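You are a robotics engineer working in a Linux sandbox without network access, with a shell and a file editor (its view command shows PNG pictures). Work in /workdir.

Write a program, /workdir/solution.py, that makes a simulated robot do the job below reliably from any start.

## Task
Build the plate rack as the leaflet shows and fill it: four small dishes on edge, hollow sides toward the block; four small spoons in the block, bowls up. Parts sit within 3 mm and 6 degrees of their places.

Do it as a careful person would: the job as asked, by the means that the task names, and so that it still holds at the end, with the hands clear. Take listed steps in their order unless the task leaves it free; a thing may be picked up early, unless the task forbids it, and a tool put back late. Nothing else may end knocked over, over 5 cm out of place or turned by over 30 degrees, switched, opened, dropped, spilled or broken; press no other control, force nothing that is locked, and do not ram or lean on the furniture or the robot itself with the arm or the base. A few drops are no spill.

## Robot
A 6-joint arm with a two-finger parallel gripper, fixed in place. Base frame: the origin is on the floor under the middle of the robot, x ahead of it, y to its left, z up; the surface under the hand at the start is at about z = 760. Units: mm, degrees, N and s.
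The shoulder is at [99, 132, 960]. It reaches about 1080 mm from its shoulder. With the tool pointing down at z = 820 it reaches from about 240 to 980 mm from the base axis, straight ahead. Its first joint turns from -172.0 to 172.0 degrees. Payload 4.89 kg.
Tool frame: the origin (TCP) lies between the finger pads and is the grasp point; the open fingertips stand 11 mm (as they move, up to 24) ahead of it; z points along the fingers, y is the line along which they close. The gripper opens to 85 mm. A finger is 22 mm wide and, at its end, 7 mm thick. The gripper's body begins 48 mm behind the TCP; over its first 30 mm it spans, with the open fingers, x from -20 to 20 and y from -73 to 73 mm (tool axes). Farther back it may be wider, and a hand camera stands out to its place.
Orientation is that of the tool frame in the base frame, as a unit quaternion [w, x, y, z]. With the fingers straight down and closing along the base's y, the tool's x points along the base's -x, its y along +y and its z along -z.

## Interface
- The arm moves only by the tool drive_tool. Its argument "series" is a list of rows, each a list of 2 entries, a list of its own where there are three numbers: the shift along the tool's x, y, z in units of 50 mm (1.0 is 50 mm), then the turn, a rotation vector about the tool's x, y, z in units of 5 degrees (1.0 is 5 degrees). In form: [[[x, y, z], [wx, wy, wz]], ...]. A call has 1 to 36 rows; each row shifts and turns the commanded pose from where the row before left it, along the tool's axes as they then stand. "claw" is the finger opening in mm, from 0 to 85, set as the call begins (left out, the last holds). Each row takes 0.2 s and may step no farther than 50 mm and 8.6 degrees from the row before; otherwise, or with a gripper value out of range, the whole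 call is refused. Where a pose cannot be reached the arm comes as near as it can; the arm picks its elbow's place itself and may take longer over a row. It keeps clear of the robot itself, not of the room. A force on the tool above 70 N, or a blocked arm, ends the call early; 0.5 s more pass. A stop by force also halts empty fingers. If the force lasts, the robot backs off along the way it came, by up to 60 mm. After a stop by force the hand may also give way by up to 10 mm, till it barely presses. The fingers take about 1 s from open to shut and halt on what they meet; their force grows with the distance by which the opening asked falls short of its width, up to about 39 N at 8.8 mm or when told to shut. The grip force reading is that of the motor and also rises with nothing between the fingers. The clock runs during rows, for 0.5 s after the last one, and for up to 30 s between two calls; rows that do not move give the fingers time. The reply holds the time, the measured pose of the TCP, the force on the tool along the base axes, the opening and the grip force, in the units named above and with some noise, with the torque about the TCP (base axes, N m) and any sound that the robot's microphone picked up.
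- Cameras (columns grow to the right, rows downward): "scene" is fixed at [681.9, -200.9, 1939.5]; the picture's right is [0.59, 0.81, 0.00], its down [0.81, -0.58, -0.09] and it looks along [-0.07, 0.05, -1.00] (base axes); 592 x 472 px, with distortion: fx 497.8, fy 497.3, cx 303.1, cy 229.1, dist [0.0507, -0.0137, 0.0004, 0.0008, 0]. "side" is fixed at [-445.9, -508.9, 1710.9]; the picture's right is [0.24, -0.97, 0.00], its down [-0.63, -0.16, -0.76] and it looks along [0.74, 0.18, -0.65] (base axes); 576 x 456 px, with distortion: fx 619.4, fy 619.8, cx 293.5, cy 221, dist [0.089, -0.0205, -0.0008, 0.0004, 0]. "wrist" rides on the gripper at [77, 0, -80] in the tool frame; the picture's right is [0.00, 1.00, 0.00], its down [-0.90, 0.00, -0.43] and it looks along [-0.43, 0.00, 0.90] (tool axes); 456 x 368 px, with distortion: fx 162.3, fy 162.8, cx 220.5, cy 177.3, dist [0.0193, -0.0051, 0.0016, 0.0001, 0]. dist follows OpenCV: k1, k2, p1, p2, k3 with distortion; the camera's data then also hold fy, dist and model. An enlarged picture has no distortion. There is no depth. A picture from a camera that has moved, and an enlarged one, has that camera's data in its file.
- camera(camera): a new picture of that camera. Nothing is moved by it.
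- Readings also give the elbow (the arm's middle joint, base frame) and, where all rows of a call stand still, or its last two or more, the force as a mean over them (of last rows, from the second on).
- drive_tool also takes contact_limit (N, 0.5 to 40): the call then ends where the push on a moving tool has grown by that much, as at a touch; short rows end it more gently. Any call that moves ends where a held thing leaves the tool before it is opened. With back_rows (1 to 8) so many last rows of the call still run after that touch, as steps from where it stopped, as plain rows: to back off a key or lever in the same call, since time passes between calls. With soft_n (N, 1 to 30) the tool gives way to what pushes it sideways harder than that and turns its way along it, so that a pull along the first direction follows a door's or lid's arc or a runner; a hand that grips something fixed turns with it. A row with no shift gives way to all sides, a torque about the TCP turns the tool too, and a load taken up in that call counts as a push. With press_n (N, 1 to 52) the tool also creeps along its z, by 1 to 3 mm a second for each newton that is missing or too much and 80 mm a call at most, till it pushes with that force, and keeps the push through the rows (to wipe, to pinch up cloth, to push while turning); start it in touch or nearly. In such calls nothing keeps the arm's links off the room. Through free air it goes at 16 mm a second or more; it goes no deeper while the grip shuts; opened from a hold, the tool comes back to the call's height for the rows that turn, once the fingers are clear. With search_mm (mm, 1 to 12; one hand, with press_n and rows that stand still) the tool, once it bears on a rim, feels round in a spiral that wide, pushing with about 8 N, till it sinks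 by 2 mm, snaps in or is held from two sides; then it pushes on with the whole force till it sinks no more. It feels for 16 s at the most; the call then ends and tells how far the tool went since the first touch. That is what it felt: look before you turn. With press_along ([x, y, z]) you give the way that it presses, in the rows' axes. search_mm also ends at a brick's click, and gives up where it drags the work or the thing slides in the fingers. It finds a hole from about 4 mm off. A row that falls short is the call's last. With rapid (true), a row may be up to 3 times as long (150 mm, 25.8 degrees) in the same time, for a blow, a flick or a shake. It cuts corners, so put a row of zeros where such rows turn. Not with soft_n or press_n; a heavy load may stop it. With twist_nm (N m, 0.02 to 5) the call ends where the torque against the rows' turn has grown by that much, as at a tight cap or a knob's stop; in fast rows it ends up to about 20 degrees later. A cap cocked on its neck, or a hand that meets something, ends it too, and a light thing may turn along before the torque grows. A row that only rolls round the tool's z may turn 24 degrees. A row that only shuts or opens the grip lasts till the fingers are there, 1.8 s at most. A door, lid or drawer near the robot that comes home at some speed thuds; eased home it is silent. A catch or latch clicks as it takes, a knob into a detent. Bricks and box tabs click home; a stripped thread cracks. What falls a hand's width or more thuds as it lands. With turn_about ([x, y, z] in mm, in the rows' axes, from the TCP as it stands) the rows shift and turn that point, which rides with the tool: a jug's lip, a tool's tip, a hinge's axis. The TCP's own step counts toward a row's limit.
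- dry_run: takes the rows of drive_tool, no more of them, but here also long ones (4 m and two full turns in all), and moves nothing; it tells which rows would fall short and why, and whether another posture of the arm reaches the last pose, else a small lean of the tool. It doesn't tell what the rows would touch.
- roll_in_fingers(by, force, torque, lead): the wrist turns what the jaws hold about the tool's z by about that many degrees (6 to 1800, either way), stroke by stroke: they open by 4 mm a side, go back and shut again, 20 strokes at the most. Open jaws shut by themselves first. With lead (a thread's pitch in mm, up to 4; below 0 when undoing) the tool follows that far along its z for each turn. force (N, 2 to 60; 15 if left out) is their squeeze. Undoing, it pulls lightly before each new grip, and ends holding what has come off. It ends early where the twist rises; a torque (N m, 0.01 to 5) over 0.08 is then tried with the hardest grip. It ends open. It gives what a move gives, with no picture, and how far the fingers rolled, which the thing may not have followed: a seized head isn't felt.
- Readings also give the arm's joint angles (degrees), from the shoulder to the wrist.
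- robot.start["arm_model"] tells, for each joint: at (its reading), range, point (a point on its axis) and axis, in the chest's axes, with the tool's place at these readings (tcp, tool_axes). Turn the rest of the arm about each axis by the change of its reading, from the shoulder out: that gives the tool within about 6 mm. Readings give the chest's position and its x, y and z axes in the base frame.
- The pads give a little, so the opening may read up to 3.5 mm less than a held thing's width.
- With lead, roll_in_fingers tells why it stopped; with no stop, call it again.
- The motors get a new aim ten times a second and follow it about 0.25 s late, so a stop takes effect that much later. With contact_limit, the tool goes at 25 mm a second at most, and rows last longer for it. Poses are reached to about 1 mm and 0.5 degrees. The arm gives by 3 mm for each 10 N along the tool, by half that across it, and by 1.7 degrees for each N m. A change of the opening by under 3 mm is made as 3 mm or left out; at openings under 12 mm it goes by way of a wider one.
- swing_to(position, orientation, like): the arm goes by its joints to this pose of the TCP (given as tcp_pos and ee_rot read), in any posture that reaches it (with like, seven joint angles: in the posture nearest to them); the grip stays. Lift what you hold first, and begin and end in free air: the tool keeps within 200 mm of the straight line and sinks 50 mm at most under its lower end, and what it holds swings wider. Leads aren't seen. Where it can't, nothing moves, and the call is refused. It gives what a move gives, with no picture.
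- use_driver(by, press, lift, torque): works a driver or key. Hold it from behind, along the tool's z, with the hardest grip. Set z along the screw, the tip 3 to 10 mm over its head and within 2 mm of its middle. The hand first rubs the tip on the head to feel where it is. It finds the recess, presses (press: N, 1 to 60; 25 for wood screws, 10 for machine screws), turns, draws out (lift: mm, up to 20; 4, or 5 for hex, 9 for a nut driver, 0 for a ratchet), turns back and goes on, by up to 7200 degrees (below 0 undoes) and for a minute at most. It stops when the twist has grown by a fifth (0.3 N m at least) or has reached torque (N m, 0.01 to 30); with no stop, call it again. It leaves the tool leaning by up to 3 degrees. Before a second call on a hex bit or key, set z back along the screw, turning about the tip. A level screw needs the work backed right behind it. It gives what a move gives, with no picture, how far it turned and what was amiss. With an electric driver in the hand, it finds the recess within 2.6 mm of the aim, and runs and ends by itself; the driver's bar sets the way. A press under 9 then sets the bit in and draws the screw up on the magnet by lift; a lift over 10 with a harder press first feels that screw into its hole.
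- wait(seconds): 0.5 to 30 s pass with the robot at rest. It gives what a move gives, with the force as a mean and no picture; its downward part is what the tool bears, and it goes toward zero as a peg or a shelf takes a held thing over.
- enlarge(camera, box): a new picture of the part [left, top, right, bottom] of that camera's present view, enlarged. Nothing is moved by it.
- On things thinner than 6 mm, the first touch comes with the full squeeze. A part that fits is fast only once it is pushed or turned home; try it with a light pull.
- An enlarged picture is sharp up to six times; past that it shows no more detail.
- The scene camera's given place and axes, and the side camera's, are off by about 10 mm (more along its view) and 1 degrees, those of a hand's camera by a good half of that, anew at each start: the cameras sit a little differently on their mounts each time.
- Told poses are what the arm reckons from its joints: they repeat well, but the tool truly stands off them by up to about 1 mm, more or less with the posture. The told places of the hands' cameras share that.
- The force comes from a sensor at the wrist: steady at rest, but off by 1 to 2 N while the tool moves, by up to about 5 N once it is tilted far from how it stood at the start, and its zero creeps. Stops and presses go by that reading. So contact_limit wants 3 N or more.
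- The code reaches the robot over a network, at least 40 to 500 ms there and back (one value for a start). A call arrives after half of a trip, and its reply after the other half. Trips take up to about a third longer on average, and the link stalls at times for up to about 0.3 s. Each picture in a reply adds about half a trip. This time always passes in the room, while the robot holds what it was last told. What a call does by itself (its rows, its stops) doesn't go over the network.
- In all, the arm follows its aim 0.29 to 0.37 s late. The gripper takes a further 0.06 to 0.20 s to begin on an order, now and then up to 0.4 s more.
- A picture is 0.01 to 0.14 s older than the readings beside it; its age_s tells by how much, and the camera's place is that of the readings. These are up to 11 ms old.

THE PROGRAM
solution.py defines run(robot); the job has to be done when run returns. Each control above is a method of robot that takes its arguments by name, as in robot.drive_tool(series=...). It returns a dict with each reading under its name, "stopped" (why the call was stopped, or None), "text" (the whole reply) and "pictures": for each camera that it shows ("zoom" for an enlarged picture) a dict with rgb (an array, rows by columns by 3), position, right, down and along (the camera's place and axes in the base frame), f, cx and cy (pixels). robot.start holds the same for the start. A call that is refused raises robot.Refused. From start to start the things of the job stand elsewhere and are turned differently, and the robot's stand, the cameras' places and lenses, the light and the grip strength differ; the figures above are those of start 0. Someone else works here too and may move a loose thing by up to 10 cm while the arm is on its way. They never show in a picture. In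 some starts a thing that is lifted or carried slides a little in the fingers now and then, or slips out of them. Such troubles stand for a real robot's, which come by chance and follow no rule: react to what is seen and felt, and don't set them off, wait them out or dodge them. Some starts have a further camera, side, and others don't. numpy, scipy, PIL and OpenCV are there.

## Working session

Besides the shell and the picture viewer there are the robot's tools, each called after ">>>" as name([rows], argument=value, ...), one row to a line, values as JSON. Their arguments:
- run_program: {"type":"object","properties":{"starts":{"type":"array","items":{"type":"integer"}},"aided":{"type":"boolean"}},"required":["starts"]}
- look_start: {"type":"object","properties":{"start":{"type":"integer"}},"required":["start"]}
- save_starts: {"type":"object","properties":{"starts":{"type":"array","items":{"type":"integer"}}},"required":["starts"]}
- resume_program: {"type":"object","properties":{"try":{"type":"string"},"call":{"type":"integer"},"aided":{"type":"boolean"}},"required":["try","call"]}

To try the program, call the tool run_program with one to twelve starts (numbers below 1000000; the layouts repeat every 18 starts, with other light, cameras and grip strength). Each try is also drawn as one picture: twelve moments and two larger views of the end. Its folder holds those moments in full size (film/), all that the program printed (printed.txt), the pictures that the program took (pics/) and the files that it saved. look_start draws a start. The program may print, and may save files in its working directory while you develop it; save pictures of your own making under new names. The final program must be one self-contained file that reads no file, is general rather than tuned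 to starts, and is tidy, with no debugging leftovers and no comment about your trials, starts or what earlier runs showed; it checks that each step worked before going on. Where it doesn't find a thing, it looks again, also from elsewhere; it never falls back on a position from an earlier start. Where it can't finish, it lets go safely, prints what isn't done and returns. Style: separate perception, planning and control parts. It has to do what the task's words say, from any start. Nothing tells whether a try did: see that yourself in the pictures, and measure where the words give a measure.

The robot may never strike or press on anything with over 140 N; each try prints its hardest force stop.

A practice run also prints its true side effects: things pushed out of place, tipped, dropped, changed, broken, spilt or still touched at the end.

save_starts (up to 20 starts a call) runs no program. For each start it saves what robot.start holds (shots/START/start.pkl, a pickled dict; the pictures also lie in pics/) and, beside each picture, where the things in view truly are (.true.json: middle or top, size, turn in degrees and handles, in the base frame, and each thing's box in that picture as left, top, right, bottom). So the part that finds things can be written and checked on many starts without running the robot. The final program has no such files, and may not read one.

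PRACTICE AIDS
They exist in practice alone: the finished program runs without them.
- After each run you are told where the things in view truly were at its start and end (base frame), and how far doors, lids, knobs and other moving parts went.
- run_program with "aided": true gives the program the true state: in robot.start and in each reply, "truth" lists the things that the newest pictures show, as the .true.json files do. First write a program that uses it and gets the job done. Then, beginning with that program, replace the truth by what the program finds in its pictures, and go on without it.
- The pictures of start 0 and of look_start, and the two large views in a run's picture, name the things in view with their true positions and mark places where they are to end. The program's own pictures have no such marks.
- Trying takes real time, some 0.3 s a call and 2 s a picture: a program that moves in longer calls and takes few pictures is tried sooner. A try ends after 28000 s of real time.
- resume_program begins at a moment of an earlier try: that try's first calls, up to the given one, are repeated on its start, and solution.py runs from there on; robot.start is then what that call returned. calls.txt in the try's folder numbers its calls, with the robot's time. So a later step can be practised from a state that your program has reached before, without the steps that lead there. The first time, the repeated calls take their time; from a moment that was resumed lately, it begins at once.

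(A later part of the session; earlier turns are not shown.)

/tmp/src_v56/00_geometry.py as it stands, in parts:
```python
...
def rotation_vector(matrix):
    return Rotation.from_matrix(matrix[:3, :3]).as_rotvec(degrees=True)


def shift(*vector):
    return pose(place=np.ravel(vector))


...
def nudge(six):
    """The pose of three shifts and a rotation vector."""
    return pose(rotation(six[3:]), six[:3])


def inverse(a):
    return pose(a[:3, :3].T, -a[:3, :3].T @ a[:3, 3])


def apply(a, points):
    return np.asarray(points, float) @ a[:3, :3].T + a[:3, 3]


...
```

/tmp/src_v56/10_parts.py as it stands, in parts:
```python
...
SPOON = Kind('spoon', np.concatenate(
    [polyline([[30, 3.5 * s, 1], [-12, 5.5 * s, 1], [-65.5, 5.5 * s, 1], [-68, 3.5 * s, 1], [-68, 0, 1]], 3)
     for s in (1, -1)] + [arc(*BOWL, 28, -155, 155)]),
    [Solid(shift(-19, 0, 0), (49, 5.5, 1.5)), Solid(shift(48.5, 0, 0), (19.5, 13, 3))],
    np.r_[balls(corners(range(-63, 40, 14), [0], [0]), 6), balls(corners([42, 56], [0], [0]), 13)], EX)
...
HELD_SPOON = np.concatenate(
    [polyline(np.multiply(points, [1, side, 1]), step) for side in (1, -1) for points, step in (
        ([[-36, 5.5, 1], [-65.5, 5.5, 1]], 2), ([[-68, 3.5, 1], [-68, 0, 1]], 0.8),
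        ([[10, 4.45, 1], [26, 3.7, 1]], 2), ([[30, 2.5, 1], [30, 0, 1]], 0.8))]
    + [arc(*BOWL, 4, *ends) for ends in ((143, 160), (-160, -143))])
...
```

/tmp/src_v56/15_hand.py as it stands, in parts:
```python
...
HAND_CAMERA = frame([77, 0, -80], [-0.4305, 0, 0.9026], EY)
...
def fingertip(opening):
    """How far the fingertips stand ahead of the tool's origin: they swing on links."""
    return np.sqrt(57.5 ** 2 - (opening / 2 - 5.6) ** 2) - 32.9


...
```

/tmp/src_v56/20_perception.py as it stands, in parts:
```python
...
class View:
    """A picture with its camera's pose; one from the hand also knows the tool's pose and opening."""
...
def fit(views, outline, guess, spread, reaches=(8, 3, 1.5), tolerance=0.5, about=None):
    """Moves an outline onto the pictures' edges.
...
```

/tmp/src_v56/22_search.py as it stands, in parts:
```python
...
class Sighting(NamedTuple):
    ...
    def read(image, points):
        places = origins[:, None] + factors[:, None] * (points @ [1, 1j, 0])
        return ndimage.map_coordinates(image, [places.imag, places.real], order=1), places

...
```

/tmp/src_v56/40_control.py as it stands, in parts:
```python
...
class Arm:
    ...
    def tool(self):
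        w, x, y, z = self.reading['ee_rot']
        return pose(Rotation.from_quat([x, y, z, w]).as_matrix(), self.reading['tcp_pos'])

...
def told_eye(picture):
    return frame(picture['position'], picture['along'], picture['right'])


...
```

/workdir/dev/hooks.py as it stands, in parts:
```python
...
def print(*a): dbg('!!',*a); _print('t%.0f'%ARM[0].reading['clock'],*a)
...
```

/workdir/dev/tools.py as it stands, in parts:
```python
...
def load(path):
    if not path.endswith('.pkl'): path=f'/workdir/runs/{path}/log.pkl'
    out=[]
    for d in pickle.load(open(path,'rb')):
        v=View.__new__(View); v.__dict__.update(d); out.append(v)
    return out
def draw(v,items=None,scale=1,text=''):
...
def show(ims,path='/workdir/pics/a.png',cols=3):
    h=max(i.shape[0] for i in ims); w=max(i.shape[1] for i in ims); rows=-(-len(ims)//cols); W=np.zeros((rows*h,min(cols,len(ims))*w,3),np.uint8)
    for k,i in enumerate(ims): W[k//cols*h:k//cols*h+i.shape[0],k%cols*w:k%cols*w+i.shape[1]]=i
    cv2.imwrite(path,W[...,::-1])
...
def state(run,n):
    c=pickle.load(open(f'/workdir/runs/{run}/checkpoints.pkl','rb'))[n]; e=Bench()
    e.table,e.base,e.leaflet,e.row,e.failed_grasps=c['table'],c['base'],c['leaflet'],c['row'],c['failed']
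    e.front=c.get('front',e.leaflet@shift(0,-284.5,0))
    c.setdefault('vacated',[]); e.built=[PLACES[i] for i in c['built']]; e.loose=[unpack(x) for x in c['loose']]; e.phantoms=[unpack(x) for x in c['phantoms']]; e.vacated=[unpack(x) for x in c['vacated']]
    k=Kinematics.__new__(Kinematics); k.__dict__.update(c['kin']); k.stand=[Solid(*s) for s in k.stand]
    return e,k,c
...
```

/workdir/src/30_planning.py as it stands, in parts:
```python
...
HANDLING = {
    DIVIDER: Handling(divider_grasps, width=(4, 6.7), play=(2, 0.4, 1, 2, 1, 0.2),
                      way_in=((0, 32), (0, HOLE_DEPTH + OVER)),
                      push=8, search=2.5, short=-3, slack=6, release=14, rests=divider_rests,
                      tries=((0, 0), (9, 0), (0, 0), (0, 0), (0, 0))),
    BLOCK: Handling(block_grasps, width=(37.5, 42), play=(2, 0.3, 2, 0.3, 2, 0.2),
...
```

View /workdir/pics/a.png

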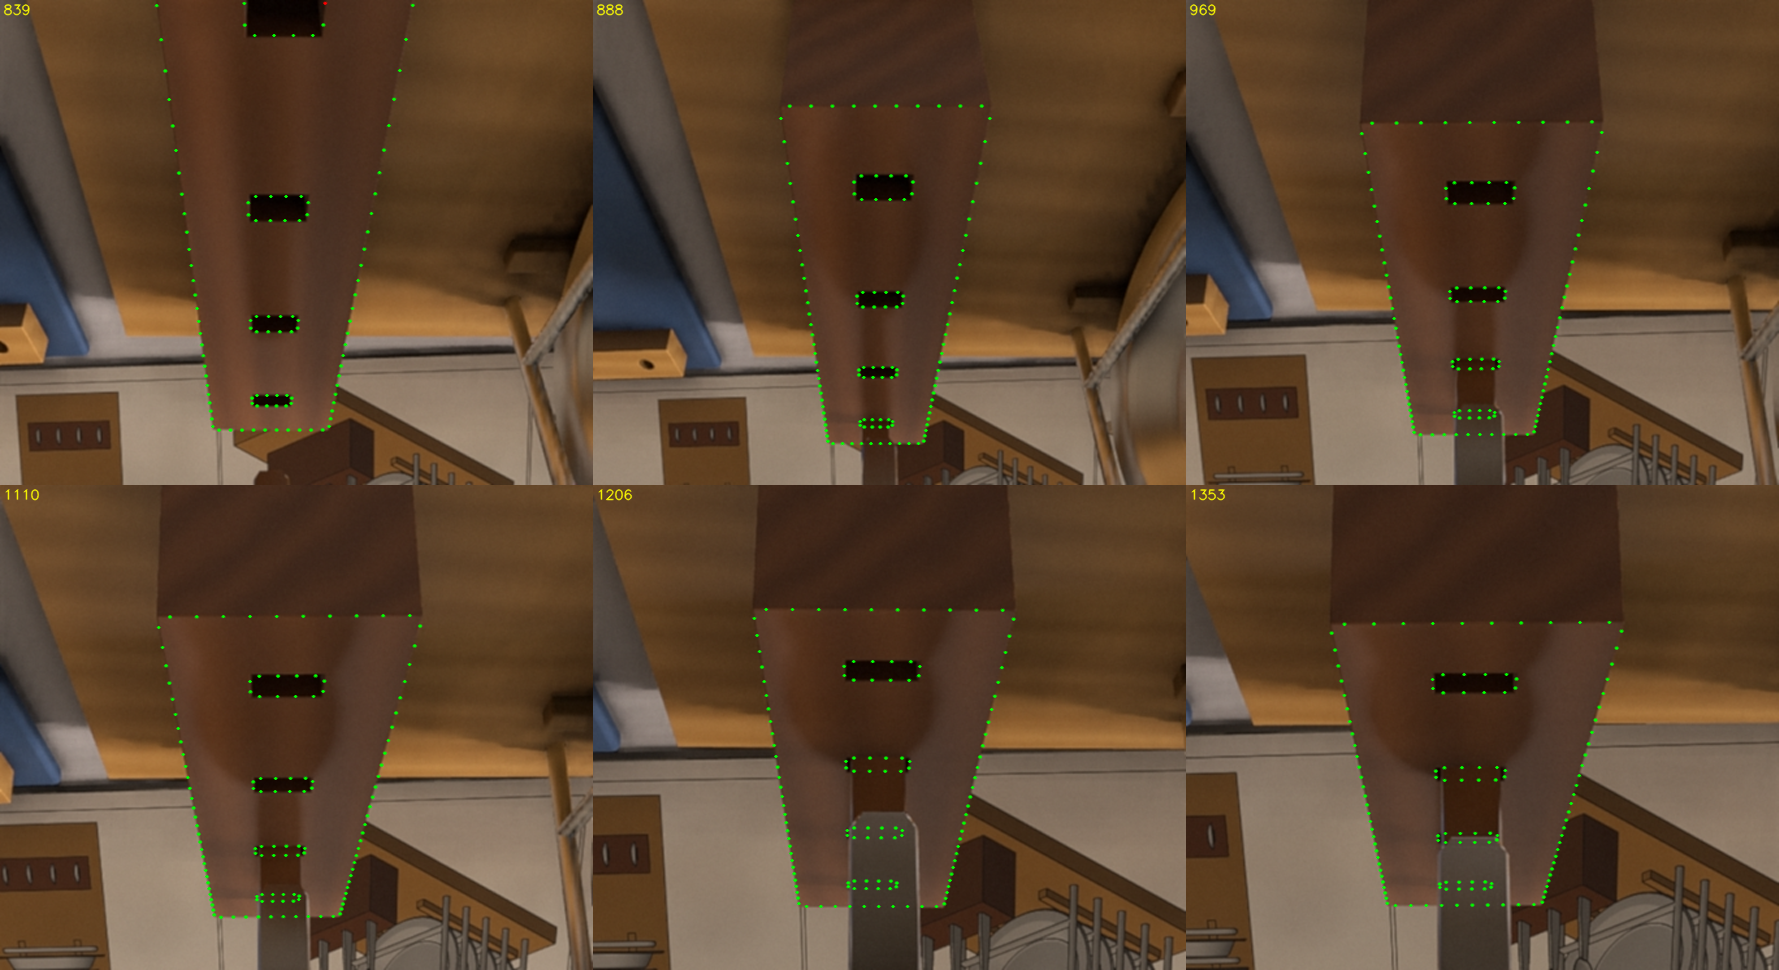

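```bash
cd /workdir; sed -n '/^def fit(/,/^def /p' src/20_perception.py; cat > /tmp/t177.py <<'E'
exec(open('/workdir/dev/tools.py').read().split("if __name__")[0])
from PIL import Image
e,k,c=state('068_start176',10); mount=c['mount']
def view(n,opening=None):
    f=f'/workdir/runs/067_start176/pics/{n}_zoom'; p=json.load(open(f+'.json')); p['rgb']=np.array(Image.open(f+'.png').convert('RGB'))
    exact=told_eye(p)@inverse(HAND_CAMERA); return View(p,exact@mount,exact,opening)
L=load('068_start176'); held0=inverse(L[135].tool)@L[135].fits[0][1]
def scan(v,held):
    where=v.tool@held; kind=SPOON; play=np.array(HANDLING[SPOON].play)
    pads = apply(inverse(where) @ v.tool, [[0, 0, fingertip(0) - 6]])
    about = where @ shift(kind.outline[cdist(pads, kind.outline[:, :3]).argmin(), :3]); out=[]
    for d in range(-12,17,4):
        guess=about@nudge([0,0,0,0,d,0])@inverse(about)@where
        r=fit([v],HELD_SPOON,guess,play,(8,3,1.5),about=about); E=inverse(where)@r.pose
        out.append((r.quality,rotation_vector(E)[1],E[0,3],r.pose))
    return out
ims=[]
for n in (835,841,884,890,964,971,985,1055,1112,1151,1202,1208,1221,1261,1355):
    v=view(n); o=scan(v,held0); print(n,' '.join('%.2f(%.1f,%.1f)'%x[:3] for x in o))
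    if n in (964,971,1202,1208):
        for x in (o[3],max(o,key=lambda x:x[0])): ims.append(draw(v,[(HELD_SPOON,x[3])],1,'%d %.2f %.1f'%(n,x[0],x[1])))
show(ims,cols=4)
E
python3 /tmp/t177.py
```

```text
def fit(views, outline, guess, spread, reaches=(8, 3, 1.5), tolerance=0.5, about=None):
    """Moves an outline onto the pictures' edges.

    The spread tells how far the guess may be off, as three shifts and three turns in the axes
    of the pose 'about' (the guess itself if there is none).
    """
    about = guess if about is None else about
    own, lengthwise = inverse(about) @ guess, np.abs(outline[:, 3]) > 0.7
    outline = moved_outline(own, outline)
    basis = np.diag(np.asarray(spread, float))[np.asarray(spread) > 0]
    state, identity, chance = np.zeros(len(basis)), np.eye(len(basis)), np.random.default_rng(0)
    for reach in reaches:
        rows = moved_outline(about @ nudge(state @ basis), outline)
        motions = np.stack([apply(about @ nudge((state + 1e-3 * e) @ basis), outline[:, :3]) - rows[:, :3]
                            for e in identity], -1) / 1e-3
        found = [nearby_edges(view, rows, reach) for view in views]
        slopes = np.concatenate([np.einsum('ni,nik->nk', across, motions[shown]) for shown, across, _, _ in found])
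        offsets = np.concatenate([edges[2] for edges in found]) + (slopes @ state)[:, None]
        weights = np.concatenate([edges[3] for edges in found])
        if len(slopes) < 8 or weights.sum() < 1:
            return Fit(guess, 0.0, len(slopes))

        def support(states, width):
            return weights * np.exp(-0.5 * (((states @ slopes.T)[:, :, None] - offsets) / width) ** 2)

        def merit(states, width):
            return support(states, width).max(2).sum(1) - (states ** 2).sum(1)

        width, states = max(tolerance, reach / 10), state[None]
        if reach != reaches[-1]:
            picks = chance.choice(offsets.size, (500, len(basis)), p=(weights / weights.sum()).ravel())
            a, b = slopes[picks // offsets.shape[1]], offsets.ravel()[picks][..., None]
            drawn = np.linalg.solve(a.transpose(0, 2, 1) @ a + identity * width ** 2, a.transpose(0, 2, 1) @ b)
            states = np.r_[states, drawn[..., 0]]
            states = states[np.argsort(-merit(states, 2 * width))[:24]]
        for soft in width * np.array([2, 1.5, 1, 1, 1, 1]):
            backing = support(states, soft)
            weight, offset = backing.max(2), offsets[np.arange(len(offsets)), backing.argmax(2)]
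            normal = (slopes.T * weight[:, None]) @ slopes + 2 * soft ** 2 * identity
            states = np.linalg.solve(normal, ((weight * offset) @ slopes)[..., None])[..., 0]
        state = states[np.argmax(merit(states, width))]
    backing = support(state[None], width).max(2)[0]
    lengthwise = np.concatenate([lengthwise[edges[0]] for edges in found])
    shares = [backing[group].mean() for group in (lengthwise, ~lengthwise) if group.sum() >= 4]
    return Fit(about @ nudge(state @ basis) @ own, len(shares) / np.sum(1 / np.maximum(shares, 1e-6)), len(slopes))
835 0.58(-10.0,-1.3) 0.61(-6.5,-1.3) 0.85(-1.1,-1.2) 0.85(-0.5,-1.1) 0.83(0.1,-0.9) 0.61(6.8,-0.4) 0.58(13.4,-0.6) 0.63(15.8,-0.0)
841 0.56(-14.4,-1.1) 0.57(-6.2,-1.4) 0.67(-2.1,-1.4) 0.68(-1.3,-1.2) 0.57(4.2,-1.4) 0.54(7.6,-1.0) 0.58(12.7,-0.3) 0.61(15.5,0.2)
884 0.55(-11.3,2.5) 0.58(-6.2,2.6) 0.62(-2.8,2.8) 0.85(2.9,3.1) 0.86(3.8,3.3) 0.86(4.9,3.6) 0.55(11.3,-1.5) 0.51(14.3,-0.4)
890 0.61(-11.4,2.5) 0.59(-7.7,2.6) 0.62(-3.9,2.7) 0.57(-0.3,2.0) 0.68(3.6,2.6) 0.49(8.2,-1.0) 0.49(10.5,-0.2) 0.46(13.4,0.8)
964 0.53(-10.7,1.8) 0.53(-6.0,1.8) 0.58(-2.6,2.0) 0.60(0.7,2.2) 0.75(6.1,1.6) 0.77(7.4,2.0) 0.84(10.4,3.4) 0.83(12.5,3.9)
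971 0.50(-11.5,1.9) 0.56(-8.2,1.8) 0.58(-4.1,1.9) 0.60(-0.1,2.2) 0.72(5.4,1.6) 0.69(6.8,2.1) 0.73(10.0,3.4) 0.53(16.4,-5.0)
985 0.56(-11.6,1.9) 0.60(-8.7,1.9) 0.61(-4.2,2.0) 0.61(-0.3,2.2) 0.69(5.7,1.7) 0.71(8.5,3.1) 0.72(10.3,3.5) 0.42(17.0,-3.3)
1055 0.55(-11.5,0.8) 0.56(-7.5,0.8) 0.54(-5.2,1.9) 0.66(0.6,1.1) 0.71(5.5,1.5) 0.72(6.9,1.9) 0.66(9.5,2.7) 0.32(17.4,-4.0)
1112 0.52(-11.6,-1.5) 0.54(-7.5,-1.7) 0.48(-5.0,-0.2) 0.44(-0.5,-0.2) 0.67(6.2,-2.2) 0.68(7.6,-1.9) 0.64(9.4,-1.5) 0.56(15.1,0.7)
1151 0.58(-11.0,-1.8) 0.56(-7.5,-1.9) 0.61(-4.1,-1.9) 0.59(0.6,-1.7) 0.74(5.9,-2.2) 0.74(7.1,-2.0) 0.65(10.5,-0.4) 0.62(12.9,0.2)
1202 0.48(-9.8,2.1) 0.48(-6.0,2.2) 0.49(-2.4,2.3) 0.57(0.9,2.6) 0.75(6.8,2.1) 0.79(8.1,2.5) 0.79(10.1,3.0) 0.81(13.1,4.3)
1208 0.57(-12.2,2.3) 0.57(-9.0,2.2) 0.57(-4.7,2.3) 0.51(-0.1,-2.1) 0.56(3.7,-0.0) 0.73(8.7,2.7) 0.73(10.3,3.2) 0.74(13.6,4.5)
1221 0.50(-13.0,1.3) 0.51(-9.1,2.2) 0.58(-3.8,1.4) 0.58(-0.1,1.6) 0.72(6.6,2.2) 0.70(8.4,2.7) 0.71(10.1,3.2) 0.41(16.9,-4.3)
1261 0.54(-12.2,2.1) 0.56(-7.9,2.1) 0.56(-3.7,1.3) 0.58(0.1,1.6) 0.72(6.6,2.0) 0.74(8.1,2.4) 0.75(9.7,2.9) 0.70(12.3,3.6)
1355 0.55(-11.4,-0.8) 0.51(-8.0,-0.8) 0.59(-4.6,-0.8) 0.60(0.0,-0.6) 0.77(7.6,-0.1) 0.80(8.7,0.3) 0.80(10.2,0.6) 0.75(12.6,1.2)
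```

View /workdir/pics/a.png

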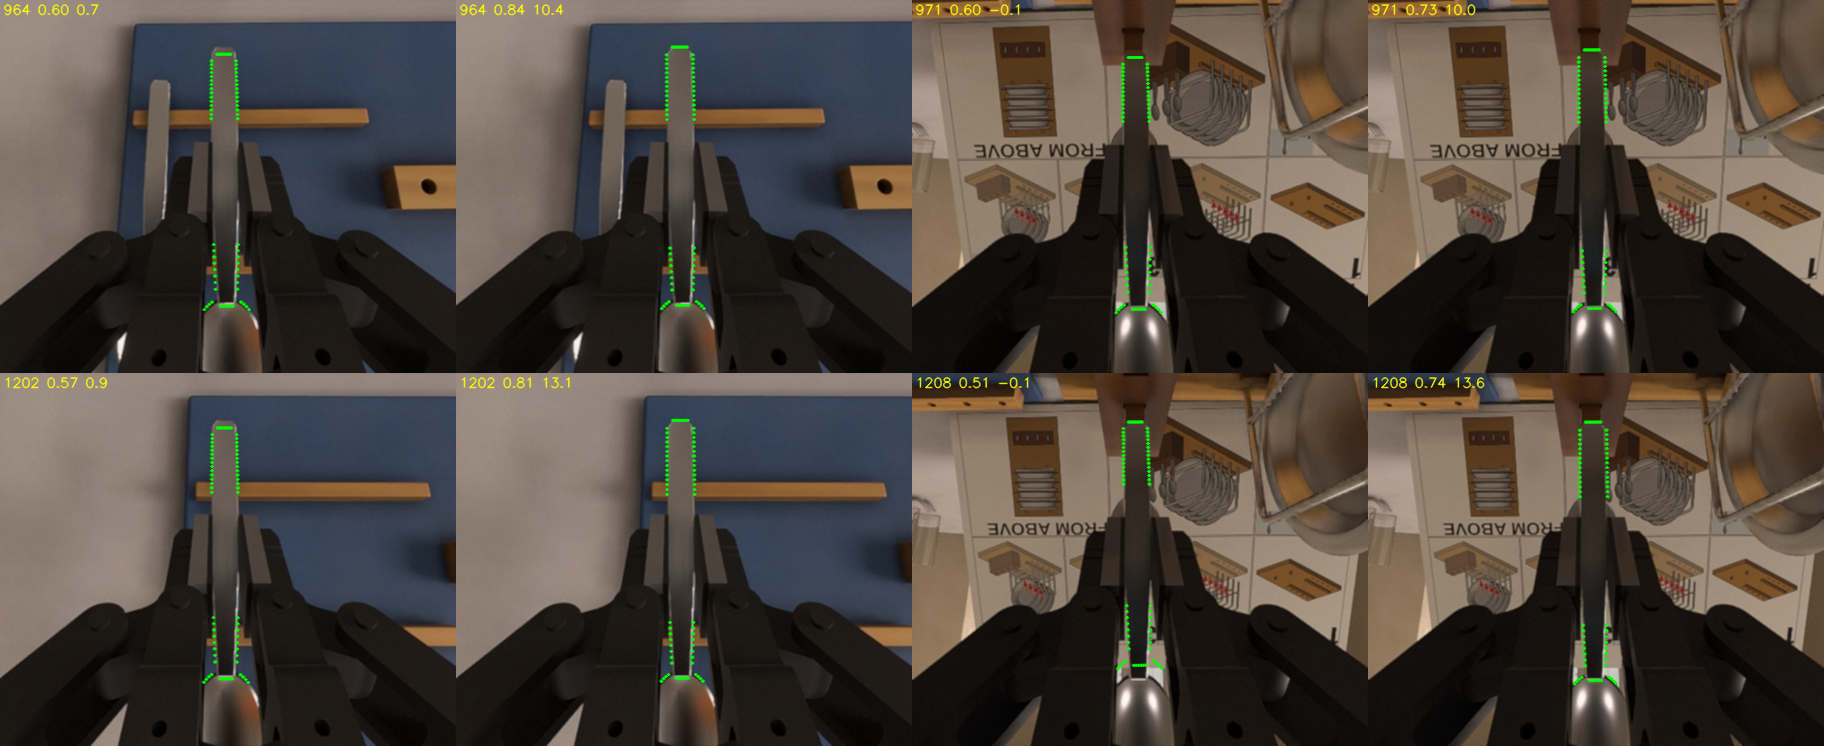

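```bash
cd /workdir; ls; cmp solution.py /tmp/final_v56.py && echo same; sed -n 150,290p src/22_search.py
```

```text
dev
mont.py
pics
runs
shots
solution.py
src
start0
tab.py
same
    return abs(unit(apply(inverse(where), view.eye[:3, 3]) - kind.middle) @ kind.normal) < 0.11


def examine(views, kind, lie, guess):
    """The thing that far views show near a guess."""
    points = apply(guess, kind.outline[:, :3])
    views = [view for view in views if view.shows(points).mean() > 0.3 and not edge_on(view, kind, guess)]
    if len(views) < 2:
        return Thing(kind, guess, lie)
    result = fit(views, kind.outline, guess, lie.spread, (2 * lie.spread[0] + 2, 5, 3), 1.2)
    return Thing(kind, result.pose, lie, result.quality / (1 + 0.3 * len(points) / max(result.shown, 1)))


def greyness(views, points):
    """From 0 to 1, how free of colour the views are at the points: steel is, wood and boards are not."""
    samples = [sample(view.rgb, view.project(points)[None])[0, view.shows(points)] for view in views]
    colours = np.concatenate(samples) + 10.0
    return np.sum(colours.min(1) / colours.max(1)) / max(len(colours), 1)


def find(survey, kind, lie, table, count, others=()):
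    """The things of a kind that lie in that way in a survey, beside the others that are known, the surest first."""
    guesses = [entry for rest in lie.poses
               for entry in survey.candidates(kind.outline, shift(0, 0, table) @ rest, lie.turns, 2 * count)]
    if kind in STEEL:
        guesses = [(score * greyness(survey.views, apply(guess, kind.balls[:, :3])), guess) for score, guess in guesses]
    guesses.sort(key=lambda entry: -entry[0])
    free = (guess for _, guess in guesses if not Thing(kind, guess).clashes(others))
    things = [examine(survey.views, kind, lie, guess) for guess in itertools.islice(free, count + 2 * len(lie.poses))]
    return sorted((thing for thing in things if thing.quality > lie.least), key=lambda thing: -thing.quality)


def find_front(views, leaflet):
    """The table's front edge: the longest one before the leaflet.  If none shows, it counts as far off."""
    rows = polyline([-300 * EX, 300 * EX], 10)
    fits = [fit(views, rows, leaflet @ shift(0, -ahead, 0), (0, 8, 0, 0, 0, 0.5)) for ahead in range(150, 600, 15)]
    best = max(fits, key=lambda result: result.quality * result.shown)
    return best.pose if best.quality > 0.35 else leaflet @ shift(0, -2000, 0)


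def dish_pose(rim, table):
    """A rim looks the same from either side; a dish whose floor would be sunk in the table is overturned."""
    floor = apply(rim, arc(-DISH_HEIGHT * UP, FLOOR * EX, FLOOR * EY, 12)[:, :3])
    return rim @ turn_at(-0.7 * UP, EX, 180) if floor[:, 2].min() < table - 5 else rim


def measure(views, thing):
    """The best fit of a thing in near views, from its pose and from those that are easily taken for it."""
    guesses = [thing.pose]
    if thing.kind is DIVIDER and thing.pose[2, 2] < 0.5:
        guesses.append(thing.pose @ turn_at([0, 0, -CROSSBAR / 2], EX, 180))
    if thing.kind is SPOON and thing.fallen:
        guesses += [thing.pose @ turn(EX, degrees) for degrees in (-60, -30, 30, 60, 90)]
    result = best_of(fit(views, thing.kind.outline, guess, thing.lie.spread) for guess in guesses)
    return fit(views, thing.kind.outline, result.pose, thing.lie.spread) if thing.fallen else result


def fit_rack(views, base, built):
    """The base near the pose that it had."""
    outline = rack_outline(built, apply(inverse(base), np.mean([view.eye[:3, 3] for view in views], axis=0)))
    return fit(views, outline, base, (3, 3, 0, 0, 0, 1))


def held_outline(kind, where, view):
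    """What a view shows of a thing in the fingers."""
    if kind is DISH:
        return dish_profile(apply(inverse(where), view.eye[:3, 3]))
    return HELD_SPOON if kind is SPOON else kind.outline


SLIDES = {BLOCK: [-4 * UP, -8 * UP, -12 * UP, 30 * EX, -30 * EX], SPOON: np.outer((4, 8, 12, -4, -8, -12), EX)}


def fit_held(view, kind, where, play):
    """The pose of a thing in the fingers: near where it sat, slid along where that shows, or else turned."""
    pads = apply(inverse(where) @ view.tool, [[0, 0, fingertip(0) - 6]])
    about, play = where @ shift(kind.outline[cdist(pads, kind.outline[:, :3]).argmin(), :3]), np.array(play)

    def attempt(slip, spread=play, reaches=(8, 3, 1.5)):
        guess = about @ nudge(slip) @ inverse(about) @ where
        result = fit([view], held_outline(kind, guess, view), guess, spread, reaches, about=about)
        return result._replace(quality=0.0) if kind is DIVIDER and edge_on(view, kind, result.pose) else result

    def improved(best, others, margin):
        others = [other._replace(quality=other.quality * np.sqrt(min(other.shown / max(best.shown, 1), 1)))
                  for other in others]
        return best_of([best] + [other for other in others if other.quality > max(best.quality + margin, 0.4)])

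    best = improved(attempt(np.zeros(6)), (attempt(np.r_[slide, 0, 0, 0]) for slide in SLIDES.get(kind, [])), 0.1)
    for turns, looseness, reaches in ((range(-16, 17, 4), 1, (8, 3, 1.5)), (range(-48, 49, 12), 3, (20, 8, 3, 1.5))):
        if best.quality < 0.45:
            spread = play * np.where(play > 0.6, looseness, 1)
            slips = [np.eye(6)[axis] * degrees for axis in (3, 4, 5) if play[axis] > 1.5 for degrees in turns]
            best = improved(best, (attempt(slip, spread, reaches) for slip in slips), 0.15)
    return best


STANDING = {DIVIDER: 0.26, BLOCK: 0.35, DISH: 0.41, SPOON: 0.33}   # the least quality of a true fit on the rack


def fit_standing(views, place, base):
    """A part in its place on the rack, where it may lean a little; a dish leans back on a divider."""
    where, kind, spread = base @ place.pose, place.kind, (1.5, 1.5, 1.5, 2.5, 2.5, 2)
    foot = pose(base[:3, :3], [*where[:2, 3], base[2, 3] + place.sunk])
    if kind is DISH:
        where, spread = where @ turn_at([-RIM, 0, 0], EY, 4), (1.5, 1.5, 1, 0, 1, 1)
    rows = above(base[2, 3] + (RIM if kind is DISH else place.sunk), where, kind.outline)
    return fit(views, rows, where, spread, (9, 4, 1.5), about=foot)


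def fit_leaning(views, support, table):
    """A divider that leans on a standing one.  Its legs stand beside the sockets, so it is the higher of the two."""
    foot, fits = frame([*apply(support, -LEG * UP)[:2], table + BASE_HEIGHT], UP, support[:3, 0]), []
    for degrees in (-21, -13, -5, 5, 13, 21):
        about = foot @ shift(0, LEG * np.sin(np.radians(degrees)) - 2 * np.sign(degrees), 0)
        result = fit(views, WIRES, about @ turn(EX, degrees) @ shift(0, 0, LEG), (5, 5, 1.5, 3, 1.5, 4), about=about)
        raised = apply(result.pose, -LEG * UP)[2] > foot[2, 3] - HOLE_DEPTH / 2
        fits.append(result._replace(quality=result.quality * raised))
    return best_of(fits)


class Sighting(NamedTuple):
    """The bare base in a picture: its pose, the holes that show, and their middles in that picture."""
    view: View
    pose: np.ndarray
    holes: np.ndarray
    pixels: np.ndarray


def sight_base(view, spot):
    """Seeks the pattern of the base's holes among the dark dots on the level plane round a spot."""
    reach = 330
    origin = spot - [reach, reach, 0]
    cells = np.dstack([*np.meshgrid(*[np.arange(2 * reach)] * 2), np.zeros((2 * reach, 2 * reach))])
    flat = sample(view.rgb, view.project(origin + cells))
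    ground = cv2.medianBlur(flat, 21).astype(np.float32) + 1
    wood = (ground[..., 0] > 1.5 * ground[..., 2]).astype(np.float32)
    dark = wood * np.maximum(1 - flat[..., 0] / ground[..., 0], 0)
    dots = cv2.GaussianBlur(dark, (0, 0), 2) - cv2.GaussianBlur(dark, (0, 0), 4)
    peaks = (dots == ndimage.maximum_filter(dots, 13)) & (dots > 0.03)
    spots = cells[peaks] @ [1, 1j, 0]
```

```bash
cd /workdir; cat /tmp/t177.py; cat dev/tools.py | head -80; wc -l src/*.py solution.py
```

```text
exec(open('/workdir/dev/tools.py').read().split("if __name__")[0])
from PIL import Image
e,k,c=state('068_start176',10); mount=c['mount']
def view(n,opening=None):
    f=f'/workdir/runs/067_start176/pics/{n}_zoom'; p=json.load(open(f+'.json')); p['rgb']=np.array(Image.open(f+'.png').convert('RGB'))
    exact=told_eye(p)@inverse(HAND_CAMERA); return View(p,exact@mount,exact,opening)
L=load('068_start176'); held0=inverse(L[135].tool)@L[135].fits[0][1]
def scan(v,held):
    where=v.tool@held; kind=SPOON; play=np.array(HANDLING[SPOON].play)
    pads = apply(inverse(where) @ v.tool, [[0, 0, fingertip(0) - 6]])
    about = where @ shift(kind.outline[cdist(pads, kind.outline[:, :3]).argmin(), :3]); out=[]
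    for d in range(-12,17,4):
        guess=about@nudge([0,0,0,0,d,0])@inverse(about)@where
        r=fit([v],HELD_SPOON,guess,play,(8,3,1.5),about=about); E=inverse(where)@r.pose
        out.append((r.quality,rotation_vector(E)[1],E[0,3],r.pose))
    return out
ims=[]
for n in (835,841,884,890,964,971,985,1055,1112,1151,1202,1208,1221,1261,1355):
    v=view(n); o=scan(v,held0); print(n,' '.join('%.2f(%.1f,%.1f)'%x[:3] for x in o))
    if n in (964,971,1202,1208):
        for x in (o[3],max(o,key=lambda x:x[0])): ims.append(draw(v,[(HELD_SPOON,x[3])],1,'%d %.2f %.1f'%(n,x[0],x[1])))
show(ims,cols=4)
import pickle,glob,json,sys,os,time
for f in sorted(glob.glob('/workdir/src/[0-9]*.py')): exec(compile(open(f).read(),f,'exec'))
np.set_printoptions(precision=2,suppress=True,linewidth=200)
U=unit([-1,-1,0]); V=unit([1,-1,0])
def load(path):
    if not path.endswith('.pkl'): path=f'/workdir/runs/{path}/log.pkl'
    out=[]
    for d in pickle.load(open(path,'rb')):
        v=View.__new__(View); v.__dict__.update(d); out.append(v)
    return out
def draw(v,items=None,scale=1,text=''):
    im=cv2.resize(v.rgb,None,fx=scale,fy=scale,interpolation=cv2.INTER_CUBIC)
    if items is None: items=[f[:2] for f in v.fits[-6:]]; text+=' '+' '.join('%.2f'%f[2] for f in v.fits[-6:])
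    for rows,T in items:
        P=apply(T,rows[:,:3]); side=unit(np.cross(rows[:,3:6]@T[:3,:3].T,P-v.eye[:3,3]))
        for sg in (1,-1):
            Q=P+sg*side*rows[:,6:7]
            for q,h in zip(v.project(Q),v.shows(Q)):
                if np.abs(q).max()<5000: cv2.circle(im,tuple(np.int32(np.round(((q+.5)*scale-.5)*16))),14,(0,255,0) if h else (255,0,0),-1,cv2.LINE_AA,4)
    cv2.putText(im,text,(3,14),0,.45,(255,255,0),1,cv2.LINE_AA)
    return im
def show(ims,path='/workdir/pics/a.png',cols=3):
    h=max(i.shape[0] for i in ims); w=max(i.shape[1] for i in ims); rows=-(-len(ims)//cols); W=np.zeros((rows*h,min(cols,len(ims))*w,3),np.uint8)
    for k,i in enumerate(ims): W[k//cols*h:k//cols*h+i.shape[0],k%cols*w:k%cols*w+i.shape[1]]=i
    cv2.imwrite(path,W[...,::-1])
KINDS={k.name:k for k in (BASE,LEAFLET,DIVIDER,BLOCK,DISH,SPOON)}
def unpack(x): k=KINDS[x[0]]; return Thing(k,x[1],None if x[2] is None else (LAID_OUT if x[2] else FALLEN)[k],x[3])
def state(run,n):
    c=pickle.load(open(f'/workdir/runs/{run}/checkpoints.pkl','rb'))[n]; e=Bench()
    e.table,e.base,e.leaflet,e.row,e.failed_grasps=c['table'],c['base'],c['leaflet'],c['row'],c['failed']
    e.front=c.get('front',e.leaflet@shift(0,-284.5,0))
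    c.setdefault('vacated',[]); e.built=[PLACES[i] for i in c['built']]; e.loose=[unpack(x) for x in c['loose']]; e.phantoms=[unpack(x) for x in c['phantoms']]; e.vacated=[unpack(x) for x in c['vacated']]
    k=Kinematics.__new__(Kinematics); k.__dict__.update(c['kin']); k.stand=[Solid(*s) for s in k.stand]
    return e,k,c
if __name__=='__main__':
    L=load(sys.argv[1]); sc=float(sys.argv[2]); idx=[int(i) for i in sys.argv[3:]] or range(len(L))
    show([draw(L[i],None,sc,'%d t%.0f'%(i,L[i].clock)) for i in idx],cols=max(1,int(4.2/sc)))
   119 src/00_geometry.py
   198 src/10_parts.py
    33 src/15_hand.py
   175 src/20_perception.py
   336 src/22_search.py
   510 src/30_planning.py
   167 src/40_control.py
   262 src/50_scout.py
   300 src/60_build.py
  2100 solution.py
  4200 total
```

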